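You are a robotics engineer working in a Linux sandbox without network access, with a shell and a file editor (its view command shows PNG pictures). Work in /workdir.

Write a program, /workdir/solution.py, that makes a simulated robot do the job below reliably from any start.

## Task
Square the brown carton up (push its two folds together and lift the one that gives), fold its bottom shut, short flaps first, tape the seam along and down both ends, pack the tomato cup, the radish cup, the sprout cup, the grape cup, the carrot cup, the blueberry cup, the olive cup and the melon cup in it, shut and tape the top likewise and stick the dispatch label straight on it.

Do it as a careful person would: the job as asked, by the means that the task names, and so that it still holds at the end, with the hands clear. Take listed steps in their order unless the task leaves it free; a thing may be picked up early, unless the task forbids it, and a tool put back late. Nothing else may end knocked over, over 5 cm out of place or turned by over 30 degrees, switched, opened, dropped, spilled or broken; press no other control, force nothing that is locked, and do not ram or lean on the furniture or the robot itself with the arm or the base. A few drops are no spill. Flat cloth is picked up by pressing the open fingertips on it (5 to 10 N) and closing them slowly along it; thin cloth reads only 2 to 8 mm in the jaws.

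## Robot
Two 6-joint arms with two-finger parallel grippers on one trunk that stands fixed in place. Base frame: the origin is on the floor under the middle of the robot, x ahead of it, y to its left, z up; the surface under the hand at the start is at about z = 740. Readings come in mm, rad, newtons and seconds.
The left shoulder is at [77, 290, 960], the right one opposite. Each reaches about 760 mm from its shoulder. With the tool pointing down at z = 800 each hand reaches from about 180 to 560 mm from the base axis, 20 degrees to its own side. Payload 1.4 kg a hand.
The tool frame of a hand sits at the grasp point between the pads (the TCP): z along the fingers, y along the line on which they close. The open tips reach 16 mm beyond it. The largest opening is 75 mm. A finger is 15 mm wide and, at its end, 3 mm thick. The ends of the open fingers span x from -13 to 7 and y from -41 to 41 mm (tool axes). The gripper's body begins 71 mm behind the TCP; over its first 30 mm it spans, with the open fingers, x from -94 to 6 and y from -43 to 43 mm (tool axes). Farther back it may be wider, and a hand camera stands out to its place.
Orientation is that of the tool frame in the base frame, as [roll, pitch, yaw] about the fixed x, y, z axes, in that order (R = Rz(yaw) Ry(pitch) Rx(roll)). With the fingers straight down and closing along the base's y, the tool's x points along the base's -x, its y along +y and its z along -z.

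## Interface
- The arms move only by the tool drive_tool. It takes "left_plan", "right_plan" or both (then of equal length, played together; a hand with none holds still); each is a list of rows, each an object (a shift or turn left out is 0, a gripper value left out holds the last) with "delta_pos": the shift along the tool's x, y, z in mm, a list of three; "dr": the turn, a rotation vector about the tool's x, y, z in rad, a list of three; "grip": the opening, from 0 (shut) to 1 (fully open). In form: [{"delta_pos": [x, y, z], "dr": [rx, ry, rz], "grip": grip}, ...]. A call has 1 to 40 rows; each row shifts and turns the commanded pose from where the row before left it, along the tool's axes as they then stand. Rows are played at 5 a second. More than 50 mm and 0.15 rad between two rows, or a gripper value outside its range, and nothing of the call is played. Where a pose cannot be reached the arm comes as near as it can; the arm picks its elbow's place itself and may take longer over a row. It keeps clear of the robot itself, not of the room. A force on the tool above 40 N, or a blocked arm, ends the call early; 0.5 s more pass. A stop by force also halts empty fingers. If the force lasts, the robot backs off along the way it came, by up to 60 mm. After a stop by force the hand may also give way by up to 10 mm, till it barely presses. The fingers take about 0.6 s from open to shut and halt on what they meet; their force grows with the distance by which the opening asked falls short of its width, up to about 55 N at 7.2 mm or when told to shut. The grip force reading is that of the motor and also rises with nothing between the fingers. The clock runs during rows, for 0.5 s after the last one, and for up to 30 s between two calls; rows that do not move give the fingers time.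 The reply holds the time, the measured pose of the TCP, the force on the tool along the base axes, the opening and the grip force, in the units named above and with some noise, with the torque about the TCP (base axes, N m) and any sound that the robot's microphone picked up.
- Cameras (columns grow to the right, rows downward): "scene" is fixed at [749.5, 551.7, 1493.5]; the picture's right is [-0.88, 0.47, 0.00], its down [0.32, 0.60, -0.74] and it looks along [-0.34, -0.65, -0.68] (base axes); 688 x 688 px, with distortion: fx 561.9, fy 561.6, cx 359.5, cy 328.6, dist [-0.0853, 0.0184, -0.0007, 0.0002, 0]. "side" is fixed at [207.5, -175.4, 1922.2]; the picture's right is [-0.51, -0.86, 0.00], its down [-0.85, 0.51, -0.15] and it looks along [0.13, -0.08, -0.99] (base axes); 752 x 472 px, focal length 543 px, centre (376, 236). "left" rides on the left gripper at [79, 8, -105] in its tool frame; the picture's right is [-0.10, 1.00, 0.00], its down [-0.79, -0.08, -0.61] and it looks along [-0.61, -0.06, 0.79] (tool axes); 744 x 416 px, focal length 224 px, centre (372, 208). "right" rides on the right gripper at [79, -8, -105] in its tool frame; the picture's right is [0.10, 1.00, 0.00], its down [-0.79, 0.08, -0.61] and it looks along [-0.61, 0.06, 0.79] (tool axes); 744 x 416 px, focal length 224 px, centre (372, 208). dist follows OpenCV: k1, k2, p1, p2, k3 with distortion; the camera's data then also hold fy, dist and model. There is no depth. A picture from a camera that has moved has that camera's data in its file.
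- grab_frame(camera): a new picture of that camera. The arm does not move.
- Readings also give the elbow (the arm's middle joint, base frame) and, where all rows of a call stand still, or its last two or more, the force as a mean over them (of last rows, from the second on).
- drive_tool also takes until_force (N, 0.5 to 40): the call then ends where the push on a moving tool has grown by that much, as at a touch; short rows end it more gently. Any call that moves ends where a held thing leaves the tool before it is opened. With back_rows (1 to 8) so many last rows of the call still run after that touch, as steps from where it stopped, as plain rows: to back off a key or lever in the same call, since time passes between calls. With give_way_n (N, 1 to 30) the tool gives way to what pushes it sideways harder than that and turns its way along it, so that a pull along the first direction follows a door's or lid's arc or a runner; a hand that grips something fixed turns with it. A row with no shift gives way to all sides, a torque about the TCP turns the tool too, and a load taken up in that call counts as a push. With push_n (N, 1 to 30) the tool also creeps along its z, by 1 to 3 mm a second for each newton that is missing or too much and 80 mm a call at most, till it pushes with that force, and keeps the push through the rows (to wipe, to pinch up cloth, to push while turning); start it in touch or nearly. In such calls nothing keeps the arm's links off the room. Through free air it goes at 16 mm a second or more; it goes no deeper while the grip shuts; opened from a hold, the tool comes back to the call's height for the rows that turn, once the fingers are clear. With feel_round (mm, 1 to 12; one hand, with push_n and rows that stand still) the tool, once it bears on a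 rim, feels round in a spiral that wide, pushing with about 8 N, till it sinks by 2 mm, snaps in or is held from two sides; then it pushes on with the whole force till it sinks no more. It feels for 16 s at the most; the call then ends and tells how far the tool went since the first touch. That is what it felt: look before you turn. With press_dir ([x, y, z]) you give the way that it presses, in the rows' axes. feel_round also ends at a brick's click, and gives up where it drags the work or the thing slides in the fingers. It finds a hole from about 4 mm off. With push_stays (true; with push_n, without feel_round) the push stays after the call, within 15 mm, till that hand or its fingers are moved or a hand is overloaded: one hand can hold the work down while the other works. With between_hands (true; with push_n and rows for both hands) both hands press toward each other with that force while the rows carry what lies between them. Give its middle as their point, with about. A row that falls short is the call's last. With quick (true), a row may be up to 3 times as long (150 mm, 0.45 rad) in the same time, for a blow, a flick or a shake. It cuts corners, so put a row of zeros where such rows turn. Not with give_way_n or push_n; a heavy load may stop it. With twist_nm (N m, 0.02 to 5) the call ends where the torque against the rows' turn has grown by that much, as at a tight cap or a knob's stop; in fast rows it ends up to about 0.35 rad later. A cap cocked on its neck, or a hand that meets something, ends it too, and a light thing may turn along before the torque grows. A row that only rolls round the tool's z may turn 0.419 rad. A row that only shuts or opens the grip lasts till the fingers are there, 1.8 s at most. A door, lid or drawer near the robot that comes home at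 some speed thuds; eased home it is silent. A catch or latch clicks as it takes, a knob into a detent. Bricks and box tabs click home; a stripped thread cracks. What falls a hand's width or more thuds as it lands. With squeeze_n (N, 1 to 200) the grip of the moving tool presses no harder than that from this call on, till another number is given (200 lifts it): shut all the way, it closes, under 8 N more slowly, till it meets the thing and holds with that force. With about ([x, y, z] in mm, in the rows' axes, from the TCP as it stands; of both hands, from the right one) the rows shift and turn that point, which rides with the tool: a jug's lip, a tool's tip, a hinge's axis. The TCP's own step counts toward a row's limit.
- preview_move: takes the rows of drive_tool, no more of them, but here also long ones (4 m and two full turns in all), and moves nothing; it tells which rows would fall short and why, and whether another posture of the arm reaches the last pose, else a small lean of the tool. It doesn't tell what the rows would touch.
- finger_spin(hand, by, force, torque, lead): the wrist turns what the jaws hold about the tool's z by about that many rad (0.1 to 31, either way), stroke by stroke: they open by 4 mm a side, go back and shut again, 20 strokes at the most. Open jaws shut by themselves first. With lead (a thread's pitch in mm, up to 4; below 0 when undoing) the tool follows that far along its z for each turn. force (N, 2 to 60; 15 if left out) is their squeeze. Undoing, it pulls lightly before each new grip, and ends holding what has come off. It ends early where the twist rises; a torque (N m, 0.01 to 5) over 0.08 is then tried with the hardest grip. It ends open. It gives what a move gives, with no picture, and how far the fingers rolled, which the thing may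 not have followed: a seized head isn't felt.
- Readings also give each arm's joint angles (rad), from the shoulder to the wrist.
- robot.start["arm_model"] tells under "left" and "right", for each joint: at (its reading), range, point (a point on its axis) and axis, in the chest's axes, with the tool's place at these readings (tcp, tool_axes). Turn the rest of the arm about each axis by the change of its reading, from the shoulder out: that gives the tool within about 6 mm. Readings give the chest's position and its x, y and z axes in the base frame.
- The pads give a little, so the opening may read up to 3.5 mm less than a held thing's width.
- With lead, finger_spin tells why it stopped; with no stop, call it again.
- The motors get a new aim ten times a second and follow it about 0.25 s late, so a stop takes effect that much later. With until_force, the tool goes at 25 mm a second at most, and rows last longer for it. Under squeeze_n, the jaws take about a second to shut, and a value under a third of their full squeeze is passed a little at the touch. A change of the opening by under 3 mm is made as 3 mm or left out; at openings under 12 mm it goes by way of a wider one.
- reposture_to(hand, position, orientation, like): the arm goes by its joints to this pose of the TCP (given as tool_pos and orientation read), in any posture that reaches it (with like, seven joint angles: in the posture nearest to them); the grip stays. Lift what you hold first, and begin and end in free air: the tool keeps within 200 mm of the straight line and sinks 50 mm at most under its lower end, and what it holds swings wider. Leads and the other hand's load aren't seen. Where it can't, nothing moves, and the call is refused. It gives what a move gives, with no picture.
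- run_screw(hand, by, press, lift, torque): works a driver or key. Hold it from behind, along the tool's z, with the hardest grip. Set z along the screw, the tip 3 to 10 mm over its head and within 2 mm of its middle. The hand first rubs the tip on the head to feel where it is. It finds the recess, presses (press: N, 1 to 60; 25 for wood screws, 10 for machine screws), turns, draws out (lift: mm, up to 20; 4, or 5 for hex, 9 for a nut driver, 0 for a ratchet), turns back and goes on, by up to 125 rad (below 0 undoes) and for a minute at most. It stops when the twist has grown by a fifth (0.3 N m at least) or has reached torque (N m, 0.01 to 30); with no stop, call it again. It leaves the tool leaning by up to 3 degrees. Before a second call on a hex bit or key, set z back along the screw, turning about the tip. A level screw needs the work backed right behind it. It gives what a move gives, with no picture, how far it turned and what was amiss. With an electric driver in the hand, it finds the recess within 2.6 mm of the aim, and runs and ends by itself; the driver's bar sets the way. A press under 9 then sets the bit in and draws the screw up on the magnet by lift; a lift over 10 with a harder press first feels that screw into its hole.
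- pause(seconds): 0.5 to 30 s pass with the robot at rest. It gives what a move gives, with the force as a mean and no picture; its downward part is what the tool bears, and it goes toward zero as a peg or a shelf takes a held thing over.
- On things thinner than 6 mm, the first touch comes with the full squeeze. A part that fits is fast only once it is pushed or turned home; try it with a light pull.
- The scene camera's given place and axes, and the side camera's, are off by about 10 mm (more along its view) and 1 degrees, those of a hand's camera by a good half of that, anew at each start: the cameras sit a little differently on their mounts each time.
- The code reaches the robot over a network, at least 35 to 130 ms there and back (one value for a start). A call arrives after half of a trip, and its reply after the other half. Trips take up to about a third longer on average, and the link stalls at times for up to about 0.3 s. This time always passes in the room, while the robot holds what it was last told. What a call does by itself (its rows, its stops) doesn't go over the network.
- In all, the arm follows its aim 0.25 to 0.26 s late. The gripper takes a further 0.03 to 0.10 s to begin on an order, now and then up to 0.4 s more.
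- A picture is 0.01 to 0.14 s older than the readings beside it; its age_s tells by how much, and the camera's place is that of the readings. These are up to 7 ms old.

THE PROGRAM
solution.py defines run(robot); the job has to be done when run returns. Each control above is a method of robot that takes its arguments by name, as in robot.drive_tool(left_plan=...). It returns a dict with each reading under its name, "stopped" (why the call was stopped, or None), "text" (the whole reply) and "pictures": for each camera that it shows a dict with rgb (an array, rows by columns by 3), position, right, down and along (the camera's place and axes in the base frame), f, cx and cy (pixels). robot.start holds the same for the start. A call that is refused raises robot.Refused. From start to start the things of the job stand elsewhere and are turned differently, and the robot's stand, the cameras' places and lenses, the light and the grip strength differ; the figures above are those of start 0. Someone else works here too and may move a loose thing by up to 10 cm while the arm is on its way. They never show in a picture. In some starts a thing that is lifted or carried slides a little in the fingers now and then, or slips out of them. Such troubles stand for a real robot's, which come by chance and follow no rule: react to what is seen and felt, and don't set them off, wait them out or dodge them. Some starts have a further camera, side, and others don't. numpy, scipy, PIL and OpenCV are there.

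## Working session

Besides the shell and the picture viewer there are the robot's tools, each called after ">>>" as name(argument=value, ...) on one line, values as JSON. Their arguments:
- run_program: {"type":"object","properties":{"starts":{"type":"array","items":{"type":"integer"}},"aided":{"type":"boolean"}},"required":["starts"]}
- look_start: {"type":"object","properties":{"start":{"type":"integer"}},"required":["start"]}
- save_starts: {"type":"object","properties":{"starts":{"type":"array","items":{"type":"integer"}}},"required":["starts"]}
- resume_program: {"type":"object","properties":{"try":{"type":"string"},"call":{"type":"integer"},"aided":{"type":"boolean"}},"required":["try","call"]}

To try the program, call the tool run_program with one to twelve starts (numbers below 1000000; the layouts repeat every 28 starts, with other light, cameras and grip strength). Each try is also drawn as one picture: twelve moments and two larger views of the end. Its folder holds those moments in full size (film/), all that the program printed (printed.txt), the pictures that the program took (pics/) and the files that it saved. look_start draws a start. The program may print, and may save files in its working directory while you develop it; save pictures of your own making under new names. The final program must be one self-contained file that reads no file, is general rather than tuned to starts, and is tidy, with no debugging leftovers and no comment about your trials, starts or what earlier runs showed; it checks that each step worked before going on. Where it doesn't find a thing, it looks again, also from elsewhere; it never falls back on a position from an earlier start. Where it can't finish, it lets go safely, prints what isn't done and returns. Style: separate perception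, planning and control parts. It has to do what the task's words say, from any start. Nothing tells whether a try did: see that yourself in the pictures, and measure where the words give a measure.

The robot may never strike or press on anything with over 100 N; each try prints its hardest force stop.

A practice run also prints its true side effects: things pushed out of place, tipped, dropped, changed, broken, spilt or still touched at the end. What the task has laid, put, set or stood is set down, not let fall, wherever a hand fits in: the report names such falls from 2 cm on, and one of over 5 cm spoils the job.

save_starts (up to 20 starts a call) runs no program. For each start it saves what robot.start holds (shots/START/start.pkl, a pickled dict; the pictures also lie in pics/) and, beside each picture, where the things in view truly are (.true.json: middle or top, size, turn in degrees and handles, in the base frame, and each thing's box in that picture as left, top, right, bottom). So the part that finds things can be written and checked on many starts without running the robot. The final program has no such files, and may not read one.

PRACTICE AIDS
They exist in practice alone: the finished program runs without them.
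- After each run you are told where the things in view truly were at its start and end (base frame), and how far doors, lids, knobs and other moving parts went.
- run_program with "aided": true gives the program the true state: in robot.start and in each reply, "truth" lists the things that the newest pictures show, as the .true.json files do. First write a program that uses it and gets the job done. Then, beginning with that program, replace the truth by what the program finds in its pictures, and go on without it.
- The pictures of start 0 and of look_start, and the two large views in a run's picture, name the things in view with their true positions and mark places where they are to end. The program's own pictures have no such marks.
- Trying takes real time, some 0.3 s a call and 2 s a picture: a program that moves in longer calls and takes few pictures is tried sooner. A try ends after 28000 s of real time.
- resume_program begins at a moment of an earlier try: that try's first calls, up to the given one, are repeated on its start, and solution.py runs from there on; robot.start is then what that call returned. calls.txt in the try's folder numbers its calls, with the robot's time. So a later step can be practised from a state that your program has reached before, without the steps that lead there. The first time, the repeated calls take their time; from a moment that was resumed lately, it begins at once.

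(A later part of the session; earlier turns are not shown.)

>>> run_program(starts=[354,355,356,357,358,359,360,361,362,363,364,365], aided=false)

```text
start 354: the program ran to its end; ended at 2030 s after 948 calls; force stops 0; side effects: none; picture: runs/137_start354/film.png
truly, at the start (base frame, mm): brown carton middle [462.0, 56.0, 742.0], turned -74.0 degrees; tomato cup middle [362.0, 299.0, 770.0], turned -41.0 degrees; brown carton inside top [422.0, 45.0, 828.0], turned -74.0 degrees; radish cup middle [415.0, -525.0, 770.0], turned -127.0 degrees; sprout cup middle [702.0, 201.0, 770.0], turned 4.0 degrees; grape cup middle [732.0, 293.0, 770.0], turned -109.0 degrees; carrot cup middle [450.0, 278.0, 770.0], turned 97.0 degrees; blueberry cup middle [346.0, 421.0, 770.0], turned 170.0 degrees; olive cup middle [524.0, 346.0, 770.0], turned -179.0 degrees; melon cup middle [573.0, 510.0, 770.0], turned -83.0 degrees; dispatch label middle [615.0, -490.0, 815.0], turned -100.0 degrees; brown carton front bottom flap middle [375.0, 32.0, 742.0], turned to 0.0 degrees (shut 90.0, open 0.0); brown carton left bottom flap middle [367.0, 71.0, 749.0], turned to 0.0 degrees (shut 90.0, open 0.0); brown carton back bottom flap middle [421.0, -132.0, 752.0], turned to 0.0 degrees (shut 90.0, open 0.0); brown carton left wall middle [452.0, 95.0, 749.0], turned to 2.0 degrees (shut 90.0, open 0.0); brown carton right bottom flap middle [435.0, -169.0, 745.0], turned to -0.0 degrees (shut 90.0, open 0.0)
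truly, at the end (base frame, mm): brown carton middle [512.0, -78.0, 790.0], turned -82.0 degrees; dispatch label middle [472.0, -81.0, 840.0], turned 8.0 degrees
truly, parts that move: brown carton front bottom flap turns from 90 (shut) to 0 (open) degrees: 0 at the start, -3 to 90.5 on the way, 90 at the end; brown carton left bottom flap turns from 90 (shut) to 0 (open) degrees: 0 at the start, 0 to 153.8 on the way, 89.7 at the end; brown carton back bottom flap turns from 90 (shut) to 0 (open) degrees: 0 at the start, -7.9 to 90.4 on the way, 90 at the end; brown carton left wall turns from 90 (shut) to 0 (open) degrees: 2 at the start, 2 to 122 on the way, 90.9 at the end; brown carton right bottom flap turns from 90 (shut) to 0 (open) degrees: -0 at the start, -0 to 152.8 on the way, 89.7 at the end; brown carton left top flap turns from 90 (shut) to 0 (open) degrees: 0 at the start, -0.9 to 107.3 on the way, 89.7 at the end; brown carton front top flap turns from 90 (shut) to 0 (open) degrees: 0 at the start, -19.1 to 90.3 on the way, 90 at the end; brown carton back wall turns from 90 (shut) to 0 (open) degrees: 178 at the start, 45 to 178 on the way, 89.1 at the end
Trouble: the olive has slipped out of the left hand
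Trouble: the carton does not give way

start 355: the program ran to its end; ended at 2131 s after 992 calls; force stops 0; side effects: none; picture: runs/137_start355/film.png
truly, at the start (base frame, mm): brown carton middle [485.0, -85.0, 742.0], turned -90.0 degrees; tomato cup middle [602.0, 113.0, 770.0], turned -149.0 degrees; brown carton inside top [443.0, -85.0, 828.0], turned -90.0 degrees; radish cup middle [377.0, -674.0, 770.0], turned -130.0 degrees; sprout cup middle [460.0, 218.0, 770.0], turned 165.0 degrees; grape cup middle [488.0, 302.0, 770.0], turned -94.0 degrees; carrot cup middle [642.0, 240.0, 770.0], turned 48.0 degrees; blueberry cup middle [493.0, 108.0, 770.0], turned 110.0 degrees; olive cup middle [704.0, -5.0, 770.0], turned -159.0 degrees; melon cup middle [549.0, 203.0, 770.0], turned -158.0 degrees; dispatch label middle [560.0, -625.0, 815.0], turned -90.0 degrees; brown carton front bottom flap middle [394.0, -85.0, 742.0], turned to 0.0 degrees (shut 90.0, open 0.0); brown carton left bottom flap middle [398.0, -45.0, 749.0], turned to 0.0 degrees (shut 90.0, open 0.0); brown carton back bottom flap middle [394.0, -255.0, 752.0], turned to 0.0 degrees (shut 90.0, open 0.0); brown carton left wall middle [485.0, -45.0, 749.0], turned to 2.0 degrees (shut 90.0, open 0.0); brown carton back wall middle [485.0, -255.0, 752.0], turned to 178.0 degrees (shut 90.0, open 0.0)
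truly, at the end (base frame, mm): brown carton middle [514.0, -78.0, 790.0], turned -83.0 degrees; dispatch label middle [474.0, -81.0, 840.0], turned 6.0 degrees
truly, parts that move: brown carton front bottom flap turns from 90 (shut) to 0 (open) degrees: 0 at the start, -7.9 to 90.6 on the way, 90 at the end; brown carton left bottom flap turns from 90 (shut) to 0 (open) degrees: 0 at the start, 0 to 156.7 on the way, 89.7 at the end; brown carton back bottom flap turns from 90 (shut) to 0 (open) degrees: 0 at the start, -9.6 to 90.5 on the way, 90 at the end; brown carton left wall turns from 90 (shut) to 0 (open) degrees: 2 at the start, 2 to 116.6 on the way, 90.6 at the end; brown carton back wall turns from 90 (shut) to 0 (open) degrees: 178 at the start, 45 to 178 on the way, 89.4 at the end; brown carton left top flap turns from 90 (shut) to 0 (open) degrees: 0 at the start, -1.8 to 107.3 on the way, 89.8 at the end; brown carton front top flap turns from 90 (shut) to 0 (open) degrees: 0 at the start, 0 to 90.3 on the way, 90 at the end; brown carton back top flap turns from 90 (shut) to 0 (open) degrees: 0 at the start, -1.8 to 90.3 on the way, 90.1 at the end

start 356: the program ran to its end; ended at 2042 s after 1000 calls; force stops 0; side effects: none; picture: runs/137_start356/film.png
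truly, at the start (base frame, mm): brown carton middle [364.0, 47.0, 742.0], turned -71.0 degrees; tomato cup middle [302.0, 237.0, 770.0], turned 98.0 degrees; brown carton inside top [325.0, 34.0, 828.0], turned -71.0 degrees; radish cup middle [332.0, -509.0, 770.0], turned 20.0 degrees; sprout cup middle [446.0, 267.0, 770.0], turned 139.0 degrees; grape cup middle [337.0, 349.0, 770.0], turned 22.0 degrees; carrot cup middle [577.0, 194.0, 770.0], turned -90.0 degrees; blueberry cup middle [624.0, 397.0, 770.0], turned -69.0 degrees; olive cup middle [337.0, 487.0, 770.0], turned -91.0 degrees; melon cup middle [745.0, 262.0, 770.0], turned -105.0 degrees; dispatch label middle [452.0, -493.0, 815.0], turned -115.0 degrees; brown carton front bottom flap middle [278.0, 18.0, 742.0], turned to 0.0 degrees (shut 90.0, open 0.0); brown carton left bottom flap middle [269.0, 57.0, 749.0], turned to 0.0 degrees (shut 90.0, open 0.0); brown carton back bottom flap middle [333.0, -143.0, 752.0], turned to 0.0 degrees (shut 90.0, open 0.0); brown carton left wall middle [351.0, 85.0, 749.0], turned to 2.0 degrees (shut 90.0, open 0.0); brown carton back wall middle [419.0, -114.0, 752.0], turned to 178.0 degrees (shut 90.0, open 0.0)
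truly, at the end (base frame, mm): brown carton middle [512.0, -75.0, 790.0], turned -83.0 degrees; dispatch label middle [469.0, -72.0, 840.0], turned 6.0 degrees; label feeder middle [476.0, -505.0, 777.0], turned -115.0 degrees; key fob middle [255.0, -895.0, 748.0], turned -78.0 degrees; red tape gun middle [404.0, -344.0, 769.0], turned 10.0 degrees
truly, parts that move: brown carton front bottom flap turns from 90 (shut) to 0 (open) degrees: 0 at the start, -4.5 to 90.6 on the way, 90.2 at the end; brown carton left bottom flap turns from 90 (shut) to 0 (open) degrees: 0 at the start, 0 to 155.8 on the way, 89.7 at the end; brown carton back bottom flap turns from 90 (shut) to 0 (open) degrees: 0 at the start, -10.6 to 90.4 on the way, 90 at the end; brown carton left wall turns from 90 (shut) to 0 (open) degrees: 2 at the start, 2 to 120.2 on the way, 90.1 at the end; brown carton back wall turns from 90 (shut) to 0 (open) degrees: 178 at the start, 45 to 178 on the way, 89.9 at the end; brown carton left top flap turns from 90 (shut) to 0 (open) degrees: 0 at the start, -1.1 to 107.2 on the way, 89.7 at the end; brown carton front top flap turns from 90 (shut) to 0 (open) degrees: 0 at the start, 0 to 90.3 on the way, 90 at the end; brown carton back top flap turns from 90 (shut) to 0 (open) degrees: 0 at the start, -2.7 to 90.3 on the way, 90 at the end
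Trouble: the carrot has slipped out of the left hand

start 357: the program ran to its end; ended at 1909 s after 938 calls; force stops 0; side effects: none; picture: runs/137_start357/film.png
truly, at the start (base frame, mm): tomato cup middle [369.0, 246.0, 770.0], turned -172.0 degrees; brown carton inside top [393.0, 65.0, 828.0], turned -90.0 degrees; radish cup middle [381.0, -570.0, 770.0], turned 136.0 degrees; sprout cup middle [560.0, 420.0, 770.0], turned 32.0 degrees; grape cup middle [393.0, 396.0, 770.0], turned -129.0 degrees; carrot cup middle [303.0, 345.0, 770.0], turned 8.0 degrees; blueberry cup middle [504.0, 262.0, 770.0], turned 127.0 degrees; olive cup middle [667.0, 7.0, 770.0], turned 102.0 degrees; melon cup middle [783.0, 349.0, 770.0], turned 123.0 degrees; dispatch label middle [510.0, -475.0, 815.0], turned -90.0 degrees; brown carton left bottom flap middle [348.0, 105.0, 749.0], turned to 0.0 degrees (shut 90.0, open 0.0); brown carton left wall middle [435.0, 105.0, 749.0], turned to 2.0 degrees (shut 90.0, open 0.0); brown carton front bottom flap middle [344.0, 65.0, 742.0], turned to 0.0 degrees (shut 90.0, open 0.0); red tape gun middle [454.0, -341.0, 769.0], turned 10.0 degrees; label feeder middle [536.0, -475.0, 777.0], turned -90.0 degrees; brown carton left top flap middle [522.0, 105.0, 749.0], turned to 0.0 degrees (shut 90.0, open 0.0)
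truly, at the end (base frame, mm): brown carton middle [518.0, -76.0, 790.0], turned -83.0 degrees; dispatch label middle [477.0, -82.0, 840.0], turned 7.0 degrees; key fob middle [305.0, -895.0, 748.0], turned -78.0 degrees
truly, parts that move: brown carton left bottom flap turns from 90 (shut) to 0 (open) degrees: 0 at the start, 0 to 154.2 on the way, 89.7 at the end; brown carton left wall turns from 90 (shut) to 0 (open) degrees: 2 at the start, 2 to 119.5 on the way, 89.9 at the end; brown carton front bottom flap turns from 90 (shut) to 0 (open) degrees: 0 at the start, -5.6 to 90.5 on the way, 90 at the end; brown carton left top flap turns from 90 (shut) to 0 (open) degrees: 0 at the start, -1 to 107.3 on the way, 89.7 at the end; brown carton right bottom flap turns from 90 (shut) to 0 (open) degrees: -0 at the start, -0 to 155.4 on the way, 89.7 at the end; brown carton right wall turns from 90 (shut) to 0 (open) degrees: 2 at the start, 2 to 135 on the way, 89.9 at the end; brown carton back bottom flap turns from 90 (shut) to 0 (open) degrees: 0 at the start, -8 to 90.4 on the way, 90 at the end; brown carton back wall turns from 90 (shut) to 0 (open) degrees: 178 at the start, 45 to 178 on the way, 90.1 at the end

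start 358: the program ran to its end; ended at 2023 s after 961 calls; force stops 0; side effects: none; picture: runs/137_start358/film.png
truly, at the start (base frame, mm): brown carton middle [393.0, 63.0, 742.0], turned -86.0 degrees; tomato cup middle [442.0, 456.0, 770.0], turned 161.0 degrees; brown carton inside top [351.0, 60.0, 828.0], turned -86.0 degrees; radish cup middle [458.0, -539.0, 770.0], turned -125.0 degrees; sprout cup middle [308.0, 353.0, 770.0], turned -139.0 degrees; grape cup middle [743.0, 318.0, 770.0], turned -127.0 degrees; carrot cup middle [571.0, 315.0, 770.0], turned -84.0 degrees; blueberry cup middle [494.0, 286.0, 770.0], turned -88.0 degrees; olive cup middle [412.0, 361.0, 770.0], turned -63.0 degrees; melon cup middle [525.0, 440.0, 770.0], turned -104.0 degrees; dispatch label middle [584.0, -497.0, 815.0], turned -110.0 degrees; brown carton front bottom flap middle [302.0, 57.0, 742.0], turned to 0.0 degrees (shut 90.0, open 0.0); brown carton back bottom flap middle [314.0, -113.0, 752.0], turned to 0.0 degrees (shut 90.0, open 0.0); brown carton left bottom flap middle [303.0, 97.0, 749.0], turned to 0.0 degrees (shut 90.0, open 0.0); brown carton back wall middle [406.0, -106.0, 752.0], turned to 178.0 degrees (shut 90.0, open 0.0); brown carton left wall middle [391.0, 103.0, 749.0], turned to 2.0 degrees (shut 90.0, open 0.0)
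truly, at the end (base frame, mm): brown carton middle [520.0, -80.0, 790.0], turned -85.0 degrees; dispatch label middle [482.0, -86.0, 840.0], turned 5.0 degrees; key fob middle [305.0, -895.0, 748.0], turned -78.0 degrees
truly, parts that move: brown carton front bottom flap turns from 90 (shut) to 0 (open) degrees: 0 at the start, 0 to 90.5 on the way, 90 at the end; brown carton back bottom flap turns from 90 (shut) to 0 (open) degrees: 0 at the start, -7.6 to 90.4 on the way, 90 at the end; brown carton left bottom flap turns from 90 (shut) to 0 (open) degrees: 0 at the start, 0 to 154.9 on the way, 89.7 at the end; brown carton back wall turns from 90 (shut) to 0 (open) degrees: 178 at the start, 45 to 178 on the way, 89.2 at the end; brown carton left wall turns from 90 (shut) to 0 (open) degrees: 2 at the start, 2 to 119 on the way, 90.8 at the end; brown carton left top flap turns from 90 (shut) to 0 (open) degrees: 0 at the start, -0.5 to 107.3 on the way, 89.7 at the end; brown carton front top flap turns from 90 (shut) to 0 (open) degrees: 0 at the start, 0 to 90.3 on the way, 90 at the end; brown carton back top flap turns from 90 (shut) to 0 (open) degrees: 0 at the start, -2.5 to 90.3 on the way, 90 at the end
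Trouble: the tape gun has slipped out of the right hand
Trouble: the tape gun has slid in the fingers

start 359: the program ran to its end; ended at 1730 s after 842 calls; force stops 0; side effects: none; picture: runs/137_start359/film.png
truly, at the start (base frame, mm): brown carton middle [338.0, -48.0, 742.0], turned -83.0 degrees; tomato cup middle [307.0, 193.0, 770.0], turned 90.0 degrees; brown carton inside top [296.0, -52.0, 828.0], turned -83.0 degrees; radish cup middle [206.0, -649.0, 770.0], turned 16.0 degrees; sprout cup middle [483.0, 360.0, 770.0], turned 57.0 degrees; grape cup middle [220.0, 172.0, 770.0], turned -34.0 degrees; carrot cup middle [482.0, 240.0, 770.0], turned 78.0 degrees; blueberry cup middle [354.0, 340.0, 770.0], turned -123.0 degrees; olive cup middle [547.0, 95.0, 770.0], turned -92.0 degrees; melon cup middle [657.0, 271.0, 770.0], turned 111.0 degrees; dispatch label middle [366.0, -620.0, 815.0], turned -94.0 degrees; brown carton back wall middle [357.0, -216.0, 752.0], turned to 178.0 degrees (shut 90.0, open 0.0); brown carton back bottom flap middle [266.0, -227.0, 752.0], turned to 0.0 degrees (shut 90.0, open 0.0); brown carton front bottom flap middle [247.0, -58.0, 742.0], turned to 0.0 degrees (shut 90.0, open 0.0); brown carton left wall middle [333.0, -8.0, 749.0], turned to 2.0 degrees (shut 90.0, open 0.0); brown carton left bottom flap middle [246.0, -18.0, 749.0], turned to 0.0 degrees (shut 90.0, open 0.0)
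truly, at the end (base frame, mm): brown carton middle [273.0, -100.0, 790.0], turned 99.0 degrees; brown carton inside top [359.0, -87.0, 748.0], turned 99.0 degrees; sprout cup middle [431.0, -175.0, 777.0], turned -2.0 degrees; grape cup middle [321.0, -192.0, 777.0], turned -54.0 degrees; carrot cup middle [360.0, -96.0, 767.0], turned -137.0 degrees; blueberry cup middle [417.0, -84.0, 773.0], turned 123.0 degrees; olive cup middle [308.0, -99.0, 774.0], turned -139.0 degrees; melon cup middle [368.0, -160.0, 777.0], turned 18.0 degrees; dispatch label middle [366.0, -620.0, 815.0], turned -94.0 degrees; red tape gun middle [300.0, -475.0, 769.0], turned 27.0 degrees; label feeder middle [392.0, -622.0, 777.0], turned -94.0 degrees
truly, parts that move: brown carton back wall turns from 90 (shut) to 0 (open) degrees: 178 at the start, 45 to 178 on the way, 89.5 at the end; brown carton back bottom flap turns from 90 (shut) to 0 (open) degrees: 0 at the start, -8 to 90.5 on the way, 90 at the end; brown carton front bottom flap turns from 90 (shut) to 0 (open) degrees: 0 at the start, -1.5 to 90.6 on the way, 90 at the end; brown carton left wall turns from 90 (shut) to 0 (open) degrees: 2 at the start, 2 to 120.2 on the way, 90.5 at the end; brown carton left bottom flap turns from 90 (shut) to 0 (open) degrees: 0 at the start, 0 to 156.8 on the way, 89.7 at the end; brown carton left top flap turns from 90 (shut) to 0 (open) degrees: 0 at the start, -1.1 to 103.1 on the way, 74.8 at the end; brown carton front top flap turns from 90 (shut) to 0 (open) degrees: 0 at the start, 0 to 2.2 on the way, 1 at the end; brown carton back top flap turns from 90 (shut) to 0 (open) degrees: 0 at the start, -2.4 to 32.1 on the way, 6.8 at the end
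Trouble: the tape gun has slid in the fingers
Trouble: something is in the left arm's way
Trouble: something is in the left arm's way
Trouble: something is in the left arm's way
Trouble: the carton does not move over the table
Trouble: something is in the left arm's way
Trouble: something is in the left arm's way
Trouble: something is in the left arm's way
Trouble: something is in the left arm's way
Trouble: the carton does not move over the table
Stopped: the short flaps do not stay under the far one. Not done: shut and tape its top, put the tape gun back, stick the label on.

start 360: the program ran to its end; ended at 2164 s after 1048 calls; force stops 0; side effects: none; picture: runs/137_start360/film.png
truly, at the start (base frame, mm): brown carton middle [407.0, 47.0, 742.0], turned -60.0 degrees; tomato cup middle [353.0, 432.0, 770.0], turned 45.0 degrees; brown carton inside top [371.0, 27.0, 828.0], turned -60.0 degrees; radish cup middle [468.0, -488.0, 770.0], turned -143.0 degrees; sprout cup middle [564.0, 212.0, 770.0], turned 168.0 degrees; grape cup middle [337.0, 255.0, 770.0], turned 166.0 degrees; carrot cup middle [431.0, 304.0, 770.0], turned 104.0 degrees; blueberry cup middle [467.0, 401.0, 770.0], turned -117.0 degrees; olive cup middle [641.0, 322.0, 770.0], turned 132.0 degrees; melon cup middle [672.0, 421.0, 770.0], turned 118.0 degrees; dispatch label middle [618.0, -502.0, 815.0], turned -82.0 degrees; brown carton front bottom flap middle [328.0, 2.0, 742.0], turned to 0.0 degrees (shut 90.0, open 0.0); brown carton left bottom flap middle [311.0, 39.0, 749.0], turned to 0.0 degrees (shut 90.0, open 0.0); brown carton back bottom flap middle [412.0, -145.0, 752.0], turned to 0.0 degrees (shut 90.0, open 0.0); brown carton left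 wall middle [387.0, 82.0, 749.0], turned to 2.0 degrees (shut 90.0, open 0.0); brown carton right bottom flap middle [435.0, -178.0, 745.0], turned to -0.0 degrees (shut 90.0, open 0.0)
truly, at the end (base frame, mm): brown carton middle [518.0, -80.0, 790.0], turned -85.0 degrees; dispatch label middle [477.0, -80.0, 840.0], turned 6.0 degrees
truly, parts that move: brown carton front bottom flap turns from 90 (shut) to 0 (open) degrees: 0 at the start, -1.7 to 90.5 on the way, 90 at the end; brown carton left bottom flap turns from 90 (shut) to 0 (open) degrees: 0 at the start, 0 to 153.6 on the way, 89.7 at the end; brown carton back bottom flap turns from 90 (shut) to 0 (open) degrees: 0 at the start, -10.2 to 90.4 on the way, 90 at the end; brown carton left wall turns from 90 (shut) to 0 (open) degrees: 2 at the start, 2 to 120.7 on the way, 90.3 at the end; brown carton right bottom flap turns from 90 (shut) to 0 (open) degrees: -0 at the start, -0 to 152.5 on the way, 89.7 at the end; brown carton left top flap turns from 90 (shut) to 0 (open) degrees: 0 at the start, -0.1 to 107.3 on the way, 89.8 at the end; brown carton front top flap turns from 90 (shut) to 0 (open) degrees: 0 at the start, 0 to 90.3 on the way, 90.1 at the end; brown carton back wall turns from 90 (shut) to 0 (open) degrees: 178 at the start, 45 to 178 on the way, 89.7 at the end
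Trouble: the tape gun has slipped out of the right hand
Trouble: a pose is out of the left arm's reach
Trouble: the tape gun has slid in the fingers

start 361: the program ran to its end; ended at 1948 s after 939 calls; force stops 0; side effects: none; picture: runs/137_start361/film.png
truly, at the start (base frame, mm): brown carton middle [335.0, 65.0, 742.0], turned -90.0 degrees; tomato cup middle [381.0, 431.0, 770.0], turned 19.0 degrees; brown carton inside top [293.0, 65.0, 828.0], turned -90.0 degrees; radish cup middle [293.0, -537.0, 770.0], turned -82.0 degrees; sprout cup middle [617.0, 391.0, 770.0], turned 42.0 degrees; grape cup middle [260.0, 422.0, 770.0], turned -88.0 degrees; carrot cup middle [526.0, 4.0, 770.0], turned -138.0 degrees; blueberry cup middle [301.0, 349.0, 770.0], turned 2.0 degrees; olive cup middle [518.0, 248.0, 770.0], turned 38.0 degrees; melon cup middle [528.0, 404.0, 770.0], turned -70.0 degrees; dispatch label middle [410.0, -475.0, 815.0], turned -90.0 degrees; brown carton back bottom flap middle [244.0, -105.0, 752.0], turned to 0.0 degrees (shut 90.0, open 0.0); brown carton back wall middle [335.0, -105.0, 752.0], turned to 178.0 degrees (shut 90.0, open 0.0); brown carton front bottom flap middle [244.0, 65.0, 742.0], turned to 0.0 degrees (shut 90.0, open 0.0); brown carton left bottom flap middle [248.0, 105.0, 749.0], turned to 0.0 degrees (shut 90.0, open 0.0); brown carton left wall middle [335.0, 105.0, 749.0], turned to 2.0 degrees (shut 90.0, open 0.0)
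truly, at the end (base frame, mm): brown carton middle [524.0, -83.0, 790.0], turned -89.0 degrees; dispatch label middle [482.0, -85.0, 840.0], turned 1.0 degrees; label feeder middle [436.0, -475.0, 777.0], turned -90.0 degrees; red tape gun middle [347.0, -348.0, 769.0], turned 9.0 degrees; key fob middle [205.0, -895.0, 748.0], turned -78.0 degrees
truly, parts that move: brown carton back bottom flap turns from 90 (shut) to 0 (open) degrees: 0 at the start, -9.7 to 90.5 on the way, 90 at the end; brown carton back wall turns from 90 (shut) to 0 (open) degrees: 178 at the start, 45 to 178 on the way, 89.6 at the end; brown carton front bottom flap turns from 90 (shut) to 0 (open) degrees: 0 at the start, -5.1 to 90.5 on the way, 90 at the end; brown carton left bottom flap turns from 90 (shut) to 0 (open) degrees: 0 at the start, 0 to 158.4 on the way, 89.7 at the end; brown carton left wall turns from 90 (shut) to 0 (open) degrees: 2 at the start, 2 to 118.9 on the way, 90.4 at the end; brown carton left top flap turns from 90 (shut) to 0 (open) degrees: 0 at the start, -1.8 to 107.3 on the way, 89.7 at the end; brown carton front top flap turns from 90 (shut) to 0 (open) degrees: 0 at the start, 0 to 90.3 on the way, 90 at the end; brown carton back top flap turns from 90 (shut) to 0 (open) degrees: 0 at the start, -3.4 to 90.3 on the way, 90 at the end

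start 362: the program ran to its end; ended at 1369 s after 656 calls; force stops 0; side effects: carrot cup on the floor; picture: runs/137_start362/film.png
truly, at the start (base frame, mm): brown carton middle [336.0, 5.0, 742.0], turned -111.0 degrees; tomato cup middle [415.0, 186.0, 770.0], turned 2.0 degrees; brown carton inside top [297.0, 20.0, 828.0], turned -111.0 degrees; radish cup middle [327.0, -589.0, 770.0], turned 31.0 degrees; sprout cup middle [416.0, 373.0, 770.0], turned 96.0 degrees; grape cup middle [256.0, 277.0, 770.0], turned 133.0 degrees; carrot cup middle [500.0, 181.0, 770.0], turned 66.0 degrees; blueberry cup middle [386.0, 268.0, 770.0], turned 89.0 degrees; olive cup middle [534.0, 261.0, 770.0], turned -84.0 degrees; melon cup middle [507.0, -96.0, 770.0], turned -18.0 degrees; dispatch label middle [444.0, -560.0, 815.0], turned -101.0 degrees; red tape gun middle [354.0, -391.0, 769.0], turned 10.0 degrees; label feeder middle [470.0, -565.0, 777.0], turned -101.0 degrees; brown carton right top flap middle [342.0, -223.0, 745.0], turned to -0.0 degrees (shut 90.0, open 0.0); brown carton right wall middle [261.0, -192.0, 745.0], turned to 2.0 degrees (shut 90.0, open 0.0); brown carton back top flap middle [360.0, -187.0, 752.0], turned to 0.0 degrees (shut 90.0, open 0.0)
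truly, at the end (base frame, mm): brown carton middle [307.0, 41.0, 790.0], turned 84.0 degrees; tomato cup middle [460.0, 115.0, 777.0], turned -100.0 degrees; brown carton inside top [393.0, 32.0, 748.0], turned 84.0 degrees; radish cup middle [350.0, 135.0, 777.0], turned 126.0 degrees; sprout cup middle [440.0, -71.0, 777.0], turned -16.0 degrees; grape cup middle [330.0, -59.0, 777.0], turned 114.0 degrees; blueberry cup middle [386.0, 268.0, 770.0], turned 89.0 degrees; olive cup middle [541.0, 252.0, 770.0], turned -100.0 degrees; melon cup middle [350.0, 449.0, 770.0], turned 52.0 degrees; dispatch label middle [444.0, -560.0, 815.0], turned -101.0 degrees; red tape gun middle [301.0, -437.0, 769.0], turned 32.0 degrees; label feeder middle [470.0, -565.0, 777.0], turned -101.0 degrees
truly, parts that move: brown carton right top flap turns from 90 (shut) to 0 (open) degrees: -0 at the start, -0 to 0.7 on the way, 0.6 at the end; brown carton right wall turns from 90 (shut) to 0 (open) degrees: 2 at the start, 2 to 135 on the way, 90.7 at the end; brown carton back top flap turns from 90 (shut) to 0 (open) degrees: 0 at the start, -3.3 to 7 on the way, 1.1 at the end; brown carton left bottom flap turns from 90 (shut) to 0 (open) degrees: 0 at the start, 0 to 156 on the way, 90 at the end; brown carton left wall turns from 90 (shut) to 0 (open) degrees: 2 at the start, 2 to 120.4 on the way, 90.7 at the end; brown carton front bottom flap turns from 90 (shut) to 0 (open) degrees: 0 at the start, -1.6 to 90.6 on the way, 90.3 at the end; brown carton left top flap turns from 90 (shut) to 0 (open) degrees: 0 at the start, 0 to 2.9 on the way, 0.9 at the end; brown carton front top flap turns from 90 (shut) to 0 (open) degrees: 0 at the start, 0 to 1.2 on the way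, 1.2 at the end
Trouble: a pose is out of the right arm's reach
Trouble: the carrot has slipped out of the left hand
Trouble: the carrot cup is not to be seen
Trouble: the carrot cup is not to be seen
Trouble: the carrot cup is not to be seen
Stopped: the carrot cup is not packed. Not done: pack the cups, shut and tape its top, put the tape gun back, stick the label on.

start 363: the program ran to its end; ended at 1922 s after 952 calls; force stops 0; side effects: none; picture: runs/137_start363/film.png
truly, at the start (base frame, mm): brown carton middle [485.0, 65.0, 742.0], turned -90.0 degrees; tomato cup middle [512.0, 360.0, 770.0], turned 21.0 degrees; brown carton inside top [443.0, 65.0, 828.0], turned -90.0 degrees; radish cup middle [437.0, -541.0, 770.0], turned -98.0 degrees; sprout cup middle [500.0, 260.0, 770.0], turned -146.0 degrees; grape cup middle [400.0, 428.0, 770.0], turned 27.0 degrees; carrot cup middle [585.0, 452.0, 770.0], turned -112.0 degrees; blueberry cup middle [787.0, 260.0, 770.0], turned 28.0 degrees; olive cup middle [684.0, 235.0, 770.0], turned -126.0 degrees; melon cup middle [708.0, 75.0, 770.0], turned 73.0 degrees; dispatch label middle [560.0, -475.0, 815.0], turned -90.0 degrees; brown carton back bottom flap middle [394.0, -105.0, 752.0], turned to 0.0 degrees (shut 90.0, open 0.0); brown carton front bottom flap middle [394.0, 65.0, 742.0], turned to 0.0 degrees (shut 90.0, open 0.0); brown carton right bottom flap middle [398.0, -145.0, 745.0], turned to -0.0 degrees (shut 90.0, open 0.0); brown carton left bottom flap middle [398.0, 105.0, 749.0], turned to 0.0 degrees (shut 90.0, open 0.0); brown carton back wall middle [485.0, -105.0, 752.0], turned to 178.0 degrees (shut 90.0, open 0.0)
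truly, at the end (base frame, mm): brown carton middle [517.0, -77.0, 790.0], turned -83.0 degrees; dispatch label middle [476.0, -77.0, 840.0], turned 7.0 degrees
truly, parts that move: brown carton back bottom flap turns from 90 (shut) to 0 (open) degrees: 0 at the start, -8.8 to 90.4 on the way, 90 at the end; brown carton front bottom flap turns from 90 (shut) to 0 (open) degrees: 0 at the start, -2 to 90.5 on the way, 90 at the end; brown carton right bottom flap turns from 90 (shut) to 0 (open) degrees: -0 at the start, -0 to 155.3 on the way, 89.7 at the end; brown carton left bottom flap turns from 90 (shut) to 0 (open) degrees: 0 at the start, 0 to 155.1 on the way, 89.7 at the end; brown carton back wall turns from 90 (shut) to 0 (open) degrees: 178 at the start, 45 to 178 on the way, 89.2 at the end; brown carton left wall turns from 90 (shut) to 0 (open) degrees: 2 at the start, 2 to 119.8 on the way, 90.8 at the end; brown carton left top flap turns from 90 (shut) to 0 (open) degrees: 0 at the start, -0.8 to 107.3 on the way, 89.9 at the end; brown carton front top flap turns from 90 (shut) to 0 (open) degrees: 0 at the start, 0 to 90.3 on the way, 90.1 at the end

start 364: the program ran to its end; ended at 337 s after 165 calls; force stops 0; side effects: none; picture: runs/137_start364/film.png
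truly, at the start (base frame, mm): brown carton middle [383.0, -72.0, 742.0], turned -83.0 degrees; tomato cup middle [296.0, 189.0, 770.0], turned -66.0 degrees; brown carton inside top [341.0, -78.0, 828.0], turned -83.0 degrees; radish cup middle [264.0, -635.0, 770.0], turned -117.0 degrees; sprout cup middle [413.0, 146.0, 770.0], turned 91.0 degrees; grape cup middle [600.0, 62.0, 770.0], turned -28.0 degrees; carrot cup middle [525.0, 180.0, 770.0], turned 127.0 degrees; blueberry cup middle [469.0, 275.0, 770.0], turned 0.0 degrees; olive cup middle [655.0, 269.0, 770.0], turned -64.0 degrees; melon cup middle [579.0, -77.0, 770.0], turned 51.0 degrees; dispatch label middle [388.0, -591.0, 815.0], turned -86.0 degrees; brown carton back bottom flap middle [314.0, -252.0, 752.0], turned to 0.0 degrees (shut 90.0, open 0.0); brown carton front bottom flap middle [292.0, -84.0, 742.0], turned to 0.0 degrees (shut 90.0, open 0.0); brown carton left bottom flap middle [291.0, -44.0, 749.0], turned to 0.0 degrees (shut 90.0, open 0.0); brown carton back wall middle [405.0, -241.0, 752.0], turned to 178.0 degrees (shut 90.0, open 0.0); brown carton left wall middle [378.0, -32.0, 749.0], turned to 2.0 degrees (shut 90.0, open 0.0)
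truly, at the end (base frame, mm): brown carton middle [383.0, -72.0, 742.0], turned -83.0 degrees; tomato cup middle [274.0, 400.0, 770.0], turned -16.0 degrees; brown carton inside top [341.0, -78.0, 828.0], turned -83.0 degrees; radish cup middle [264.0, -635.0, 770.0], turned -117.0 degrees; sprout cup middle [422.0, 401.0, 770.0], turned 130.0 degrees; grape cup middle [572.0, 224.0, 770.0], turned -13.0 degrees; carrot cup middle [347.0, 299.0, 770.0], turned 141.0 degrees; blueberry cup middle [469.0, 275.0, 770.0], turned 0.0 degrees; olive cup middle [655.0, 269.0, 770.0], turned -64.0 degrees; melon cup middle [549.0, 373.0, 770.0], turned 110.0 degrees; dispatch label middle [388.0, -591.0, 815.0], turned -86.0 degrees; red tape gun middle [361.0, -493.0, 769.0], turned 18.0 degrees; label feeder middle [414.0, -589.0, 777.0], turned -86.0 degrees; brown carton back bottom flap middle [314.0, -252.0, 752.0], turned to 0.0 degrees (shut 90.0, open 0.0)
truly, parts that move: brown carton back bottom flap turns from 90 (shut) to 0 (open) degrees: 0 at the start, 0 to 0 on the way, 0 at the end; brown carton front bottom flap turns from 90 (shut) to 0 (open) degrees: 0 at the start, 0 to 0 on the way, 0 at the end; brown carton left bottom flap turns from 90 (shut) to 0 (open) degrees: 0 at the start, 0 to 0 on the way, 0 at the end; brown carton back wall turns from 90 (shut) to 0 (open) degrees: 178 at the start, 178 to 178 on the way, 178 at the end; brown carton left wall turns from 90 (shut) to 0 (open) degrees: 2 at the start, 2 to 2 on the way, 2 at the end; brown carton left top flap turns from 90 (shut) to 0 (open) degrees: 0 at the start, 0 to 0 on the way, 0 at the end; brown carton front top flap turns from 90 (shut) to 0 (open) degrees: 0 at the start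, 0 to 0 on the way, 0 at the end; brown carton back top flap turns from 90 (shut) to 0 (open) degrees: 0 at the start, 0 to 0 on the way, 0 at the end
Trouble: the tape gun has slipped out of the right hand
Trouble: a pose is out of the right arm's reach
Trouble: a pose is out of the right arm's reach
Trouble: a pose is out of the right arm's reach
Stopped: the tape gun does not get to its place. Not done: lay the tape gun ready, square the carton up, stand it up, shut and tape its bottom, turn it over, pack the cups, shut and tape its top, put the tape gun back, stick the label on.

start 365: the program ran to its end; ended at 1933 s after 963 calls; force stops 0; side effects: none; picture: runs/137_start365/film.png
truly, at the start (base frame, mm): brown carton middle [335.0, -35.0, 742.0], turned -90.0 degrees; tomato cup middle [284.0, 150.0, 770.0], turned 17.0 degrees; brown carton inside top [293.0, -35.0, 828.0], turned -90.0 degrees; radish cup middle [228.0, -645.0, 770.0], turned -120.0 degrees; sprout cup middle [343.0, 353.0, 770.0], turned -64.0 degrees; grape cup middle [508.0, 279.0, 770.0], turned 29.0 degrees; carrot cup middle [512.0, -65.0, 770.0], turned -14.0 degrees; blueberry cup middle [619.0, 201.0, 770.0], turned -165.0 degrees; olive cup middle [591.0, 297.0, 770.0], turned 170.0 degrees; melon cup middle [578.0, 90.0, 770.0], turned -9.0 degrees; dispatch label middle [410.0, -575.0, 815.0], turned -90.0 degrees; brown carton back wall middle [335.0, -205.0, 752.0], turned to 178.0 degrees (shut 90.0, open 0.0); brown carton back bottom flap middle [244.0, -205.0, 752.0], turned to 0.0 degrees (shut 90.0, open 0.0); brown carton right wall middle [335.0, -245.0, 745.0], turned to 2.0 degrees (shut 90.0, open 0.0); brown carton right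 bottom flap middle [248.0, -245.0, 745.0], turned to -0.0 degrees (shut 90.0, open 0.0); brown carton back top flap middle [426.0, -205.0, 752.0], turned to 0.0 degrees (shut 90.0, open 0.0)
truly, at the end (base frame, mm): brown carton middle [516.0, -80.0, 790.0], turned -84.0 degrees; dispatch label middle [474.0, -81.0, 840.0], turned 6.0 degrees; red tape gun middle [352.0, -440.0, 769.0], turned 11.0 degrees; label feeder middle [436.0, -575.0, 777.0], turned -90.0 degrees
truly, parts that move: brown carton back wall turns from 90 (shut) to 0 (open) degrees: 178 at the start, 45 to 178 on the way, 90.9 at the end; brown carton back bottom flap turns from 90 (shut) to 0 (open) degrees: 0 at the start, -9.2 to 90.4 on the way, 90 at the end; brown carton right wall turns from 90 (shut) to 0 (open) degrees: 2 at the start, 2 to 135 on the way, 89.1 at the end; brown carton right bottom flap turns from 90 (shut) to 0 (open) degrees: -0 at the start, -0 to 151.4 on the way, 89.7 at the end; brown carton back top flap turns from 90 (shut) to 0 (open) degrees: 0 at the start, -5 to 90.3 on the way, 90.1 at the end; brown carton left wall turns from 90 (shut) to 0 (open) degrees: 2 at the start, 2 to 121.9 on the way, 89.1 at the end; brown carton left bottom flap turns from 90 (shut) to 0 (open) degrees: 0 at the start, 0 to 158.2 on the way, 89.7 at the end; brown carton left top flap turns from 90 (shut) to 0 (open) degrees: 0 at the start, -0.4 to 107.3 on the way, 89.8 at the end
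```

```bash
cd /workdir; cat > tmp/sheet.py <<'E'
import sys, glob
from PIL import Image, ImageDraw
d='runs/'+sys.argv[1]+'/pics/'; lo,hi=int(sys.argv[2]),int(sys.argv[3]); cams=sys.argv[4].split(','); n=int(sys.argv[5]) if len(sys.argv)>5 else 3
fs=[f for f in sorted(glob.glob(d+'*.png'),key=lambda f:int(f.split('/')[-1].split('_')[0])) if lo<=int(f.split('/')[-1].split('_')[0])<=hi and f[:-4].split('_')[-1] in cams]
W=1350//n; H=W*416//744
im=Image.new('RGB',(W*n,H*((len(fs)+n-1)//n)))
for i,f in enumerate(fs):
    t=Image.open(f).convert('RGB'); t.thumbnail((W,H)); ImageDraw.Draw(t).text((3,3),f.split('/')[-1][:-4],fill='yellow'); im.paste(t,((i%n)*W,(i//n)*H))
im.save('tmp/m.png'); print(len(fs))
E
ls runs/137_start359/pics/*.png | xargs -n1 basename | sort -n | tail -75 | sed 's/.png//' | tr '\n' ' '
```

```text
648_left 649_scene 650_side 652_left 655_left 668_left 669_scene 670_side 672_left 675_left 691_left 692_scene 693_side 695_left 699_left 717_left 718_scene 719_side 721_left 727_left 741_left 742_scene 743_side 752_left 754_right 755_scene 756_side 771_left 773_right 774_scene 775_side 808_left 811_right 812_scene 813_side 824_left 826_right 827_scene 828_side 830_left 832_right 833_scene 834_side 836_left 838_right 839_scene 840_side 842_left 844_right 845_scene 846_side 848_left 850_right 851_scene 852_side 854_left 856_right 857_scene 858_side 860_left 862_right 863_scene 864_side 866_left 868_right 869_scene 870_side 872_left 874_right 875_scene 876_side 878_left 880_right 881_scene 882_side 
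```

View /workdir/runs/137_start359/film.png

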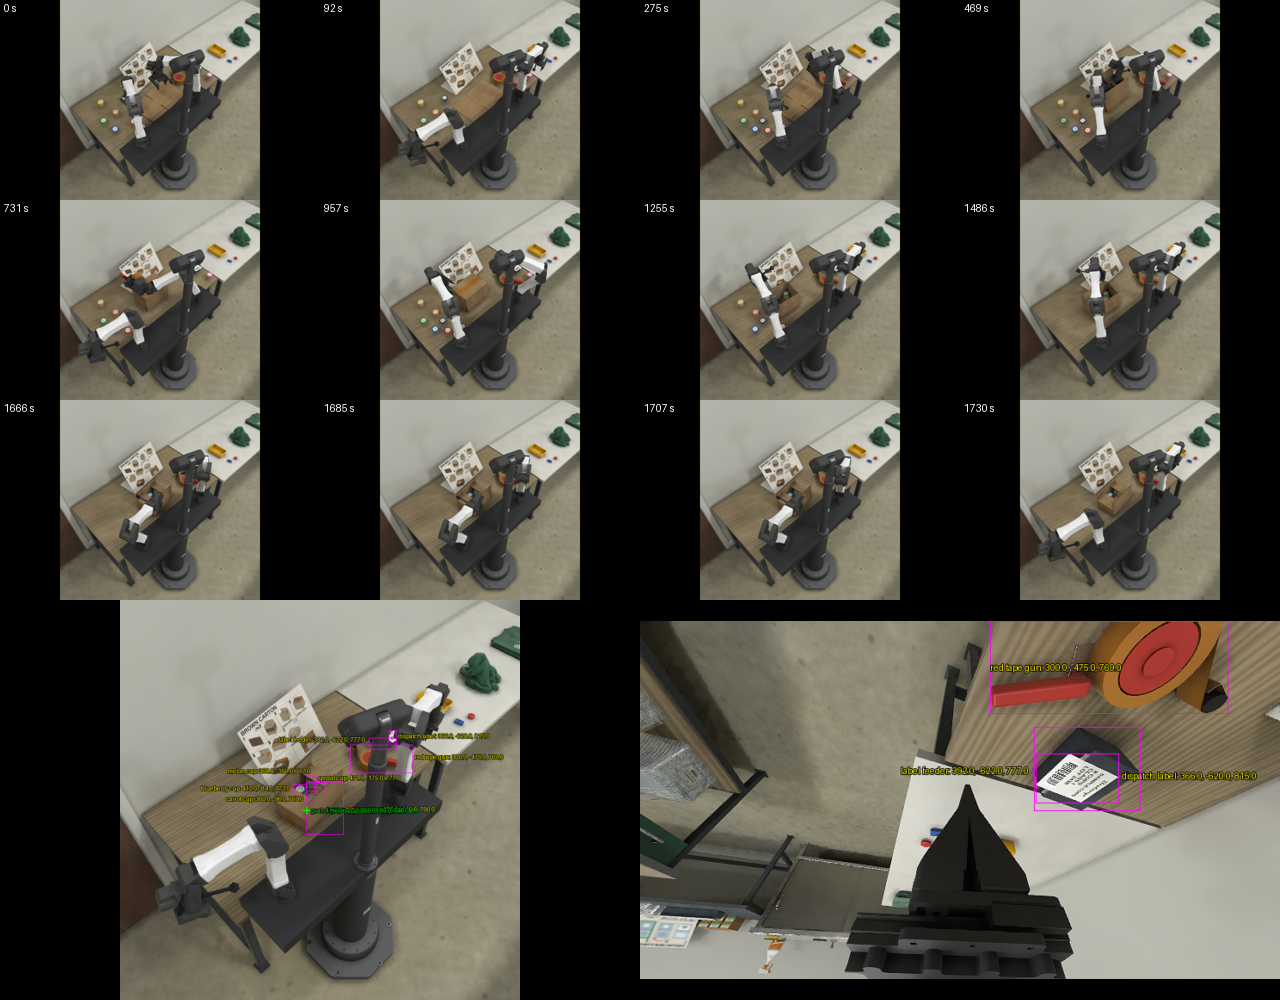

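```bash
cd /workdir; python3 tmp/sheet.py 137_start359 741 826 left,right 3; grep -n "def lock_short_flaps" -B1 -A50 src/74_carton_work.py; grep -n "def steer" -B34 -A32 src/74_carton_work.py
```

```text
9
199-
200:    def lock_short_flaps(self):
201-        """Short flaps that have sprung up would jam the long ones. So the hands hold them down, and bend the far
202-        flap over them."""
203-        arms, carton = self.arms, self.world.carton
204-
205-        def lean_on(short, far, downward, inward, slack=0.0):
206-            touches = [straddle(carton, hand, short, far, slack) for hand in HANDS]
207-            aims = [arms.kin[hand].loaded(tip.pressing(arms.kin[hand], downward), edge.push * inward, edge.place)
208-                    for hand, (tip, edge) in zip(HANDS, touches)]
209-            arms.both([aims], step=6, swing=0.05, grips=dict.fromkeys(HANDS, touches[0][0].opening))
210-
211-        bent = float(np.clip(carton.upper["far"], 0, 40))
212-        start = [straddle(carton, hand, 52, bent, 30)[0].T for hand in HANDS]
213-        for hand, T in zip(HANDS, start):
214-            arms.travel(hand, backed(T, 75), grip=FULL_OPENING)
215-        arms.both([start], step=12)
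216-        for short, force in ((75, 3), (98, 9)):
217-            lean_on(short, bent, force, 0, 30)
218-        for far in (2, 10, 18, 26, 34, 42, 48):
219-            lean_on(98, max(far, bent), 9, min(3.2, 1 + far / 15))
220-        self.world.carton = carton.but(left=90, right=90, far=46)
221-
222-    def crease_far_flap(self):
223-        """The right hand takes the far flap over from both, and creases it."""
224-        arms, carton, kin = self.arms, self.world.carton, self.arms.kin["right"]
225-
226-        def leave(hand, far):
227-            touch = straddle(carton, hand, 88, far, 14)[0]
228-            arms.move(hand, touch.T, step=8, grip=touch.opening)
229-            arms.move(hand, backed(touch.T, 100), step=14)
230-
231-        leave("right", 46)
232-        first = far_hook(carton, 46)
233-        arms.travel("right", shifted(first.T, Z * 45), grip=first.opening)
234-        arms.move("right", first.off(10), step=12)
235-        arms.settle("right", first.off(10))
236-        for angle, force in ((46, 5), (52, 9), (54, 9)):
237-            arms.move("right", far_hook(carton, angle).pressing(kin, force), step=6)
238-        leave("left", 46)
239-        for angle, force in ((60, 9), (75, 9), (88, 10)):
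240-            arms.move("right", far_hook(carton, angle).pressing(kin, force), step=8)
241-        arms.pause(6)
242-        arms.move("right", *[far_hook(carton, angle).T for angle in (80, 65, 50)],
243-                  shifted(far_hook(carton, 50).T, Z * 60), step=12)
244-        self.world.carton = carton.but(far=50)
245-
246-    def hold_long_flaps(self):
247-        arms, carton = self.arms, self.world.carton
248-        angle, slope, force = LONG_FLAP_KEYS["far"][-1]
249-        arms.move("left", shifted(flat_press(carton, "far", angle, slope).pressing(arms.kin["left"], force), -Z * 10),
250-                  step=5, swing=0.05)
92-        arms.park(OTHER[hand])
93-        arms.travel(hand, backed(poses[0], 60), grip=55)
94-        arms.move(hand, poses[0], step=12)
95-        arms.grip(hand, 0, 2, squeeze_n=200)
96-        if not 1.2 < arms.opening(hand) < 6:
97-            raise Trouble("the carton's flap is not in the fingers")
98-        arms.load[hand] = FLAP_LOAD
99-        arms.move(hand, *poses[1:], step=15, swing=0.08)
100-        arms.let_go(hand, 50)
101-        self.world.carton = carton.but(goal).set_down()
102-        arms.move(hand, backed(poses[-1], 55), step=15)
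103-
104-    def room_round_carton(self):
105-        return Room(self.world.groups()).without(*self.world.carton.groups())
106-
107-    def come_to(self, touches):
108-        for hand, touch in zip(HANDS, touches):
109-            self.arms.travel(hand, touch.off(25), grip=0)
110-        self.arms.both([[touch.off(8) for touch in touches]], step=12)
111-
112-    def come_off(self, touches):
113-        self.arms.both([[touch.off(distance) for touch in touches] for distance in (3, 25)], step=10)
114-
115-    def lay_down(self, goal, force):
116-        """Takes the standing carton between both hands' shut tips, and lays it on its far wall."""
117-        arms, carton = self.arms, self.world.carton
118-        stations = plan_lay_down(arms.kin, carton, self.room_round_carton(), goal)
119-        pressed = [[touch.pressing(arms.kin[hand], force) for hand, touch in zip(HANDS, touches)] for touches in stations]
120-        self.come_to(stations[0])
121-        arms.both(pressed[:1], step=4)
122-        arms.both(pressed[1:], step=6)
123-        self.come_off(stations[-1])
124-        self.world.carton = carton.but(goal).set_down().turned_over()
125-
126:    def steer(self, goal):
127-        """Pushes the standing carton over the table, toward the goal."""
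128-        carton = self.world.carton
129-        goal, spots = next_shove(carton, goal)
130-        stations = plan_steering(self.arms.kin, carton, self.room_round_carton(), goal, spots)
131-        self.come_to(stations[0])
132-        self.press_through(stations, 1.2, 3)
133-        self.come_off(stations[-1])
134-        self.world.carton = carton.but(goal).set_down()
135-
136-    def slide(self, goal):
137-        """Draws the open carton over the table by its short flaps."""
138-        arms, carton = self.arms, self.world.carton
139-        moved = carton.but(goal).set_down()
140-        first, last = ([short_flap_grip(c, hand) for hand in HANDS] for c in (carton, moved))
141-        for hand, T in zip(HANDS, first):
142-            arms.travel(hand, shifted(T, Z * 65), grip=45)
143-        arms.both([first], step=15)
144-        arms.both([first] * 2, grips=dict.fromkeys(HANDS, 0), squeeze_n=200)
145-        if not all(1.2 < arms.opening(hand) < 6 for hand in HANDS):
146-            raise Trouble("the carton's flaps are not in the fingers")
147-        arms.both([last], step=10)
148-        arms.both([last] * 2, grips=dict.fromkeys(HANDS, 40))
149-        self.world.carton = moved
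150-        arms.both([[shifted(T, Z * 65) for T in last]])
151-
152-    def press_through(self, stations, force, within, jammed=24):
153-        """Leads both hands through their touches, each pushing as hard as it takes to keep up. The carton counts as
154-        jammed if they lag by so many mm at the first push."""
155-        arms, forces = self.arms, dict.fromkeys(HANDS, force)
156-        for k, touches in enumerate(stations):
157-            for _ in range(4):
158-                arms.both([[touch.pressing(arms.kin[hand], forces[hand] * (1 if k else 0.5))
```

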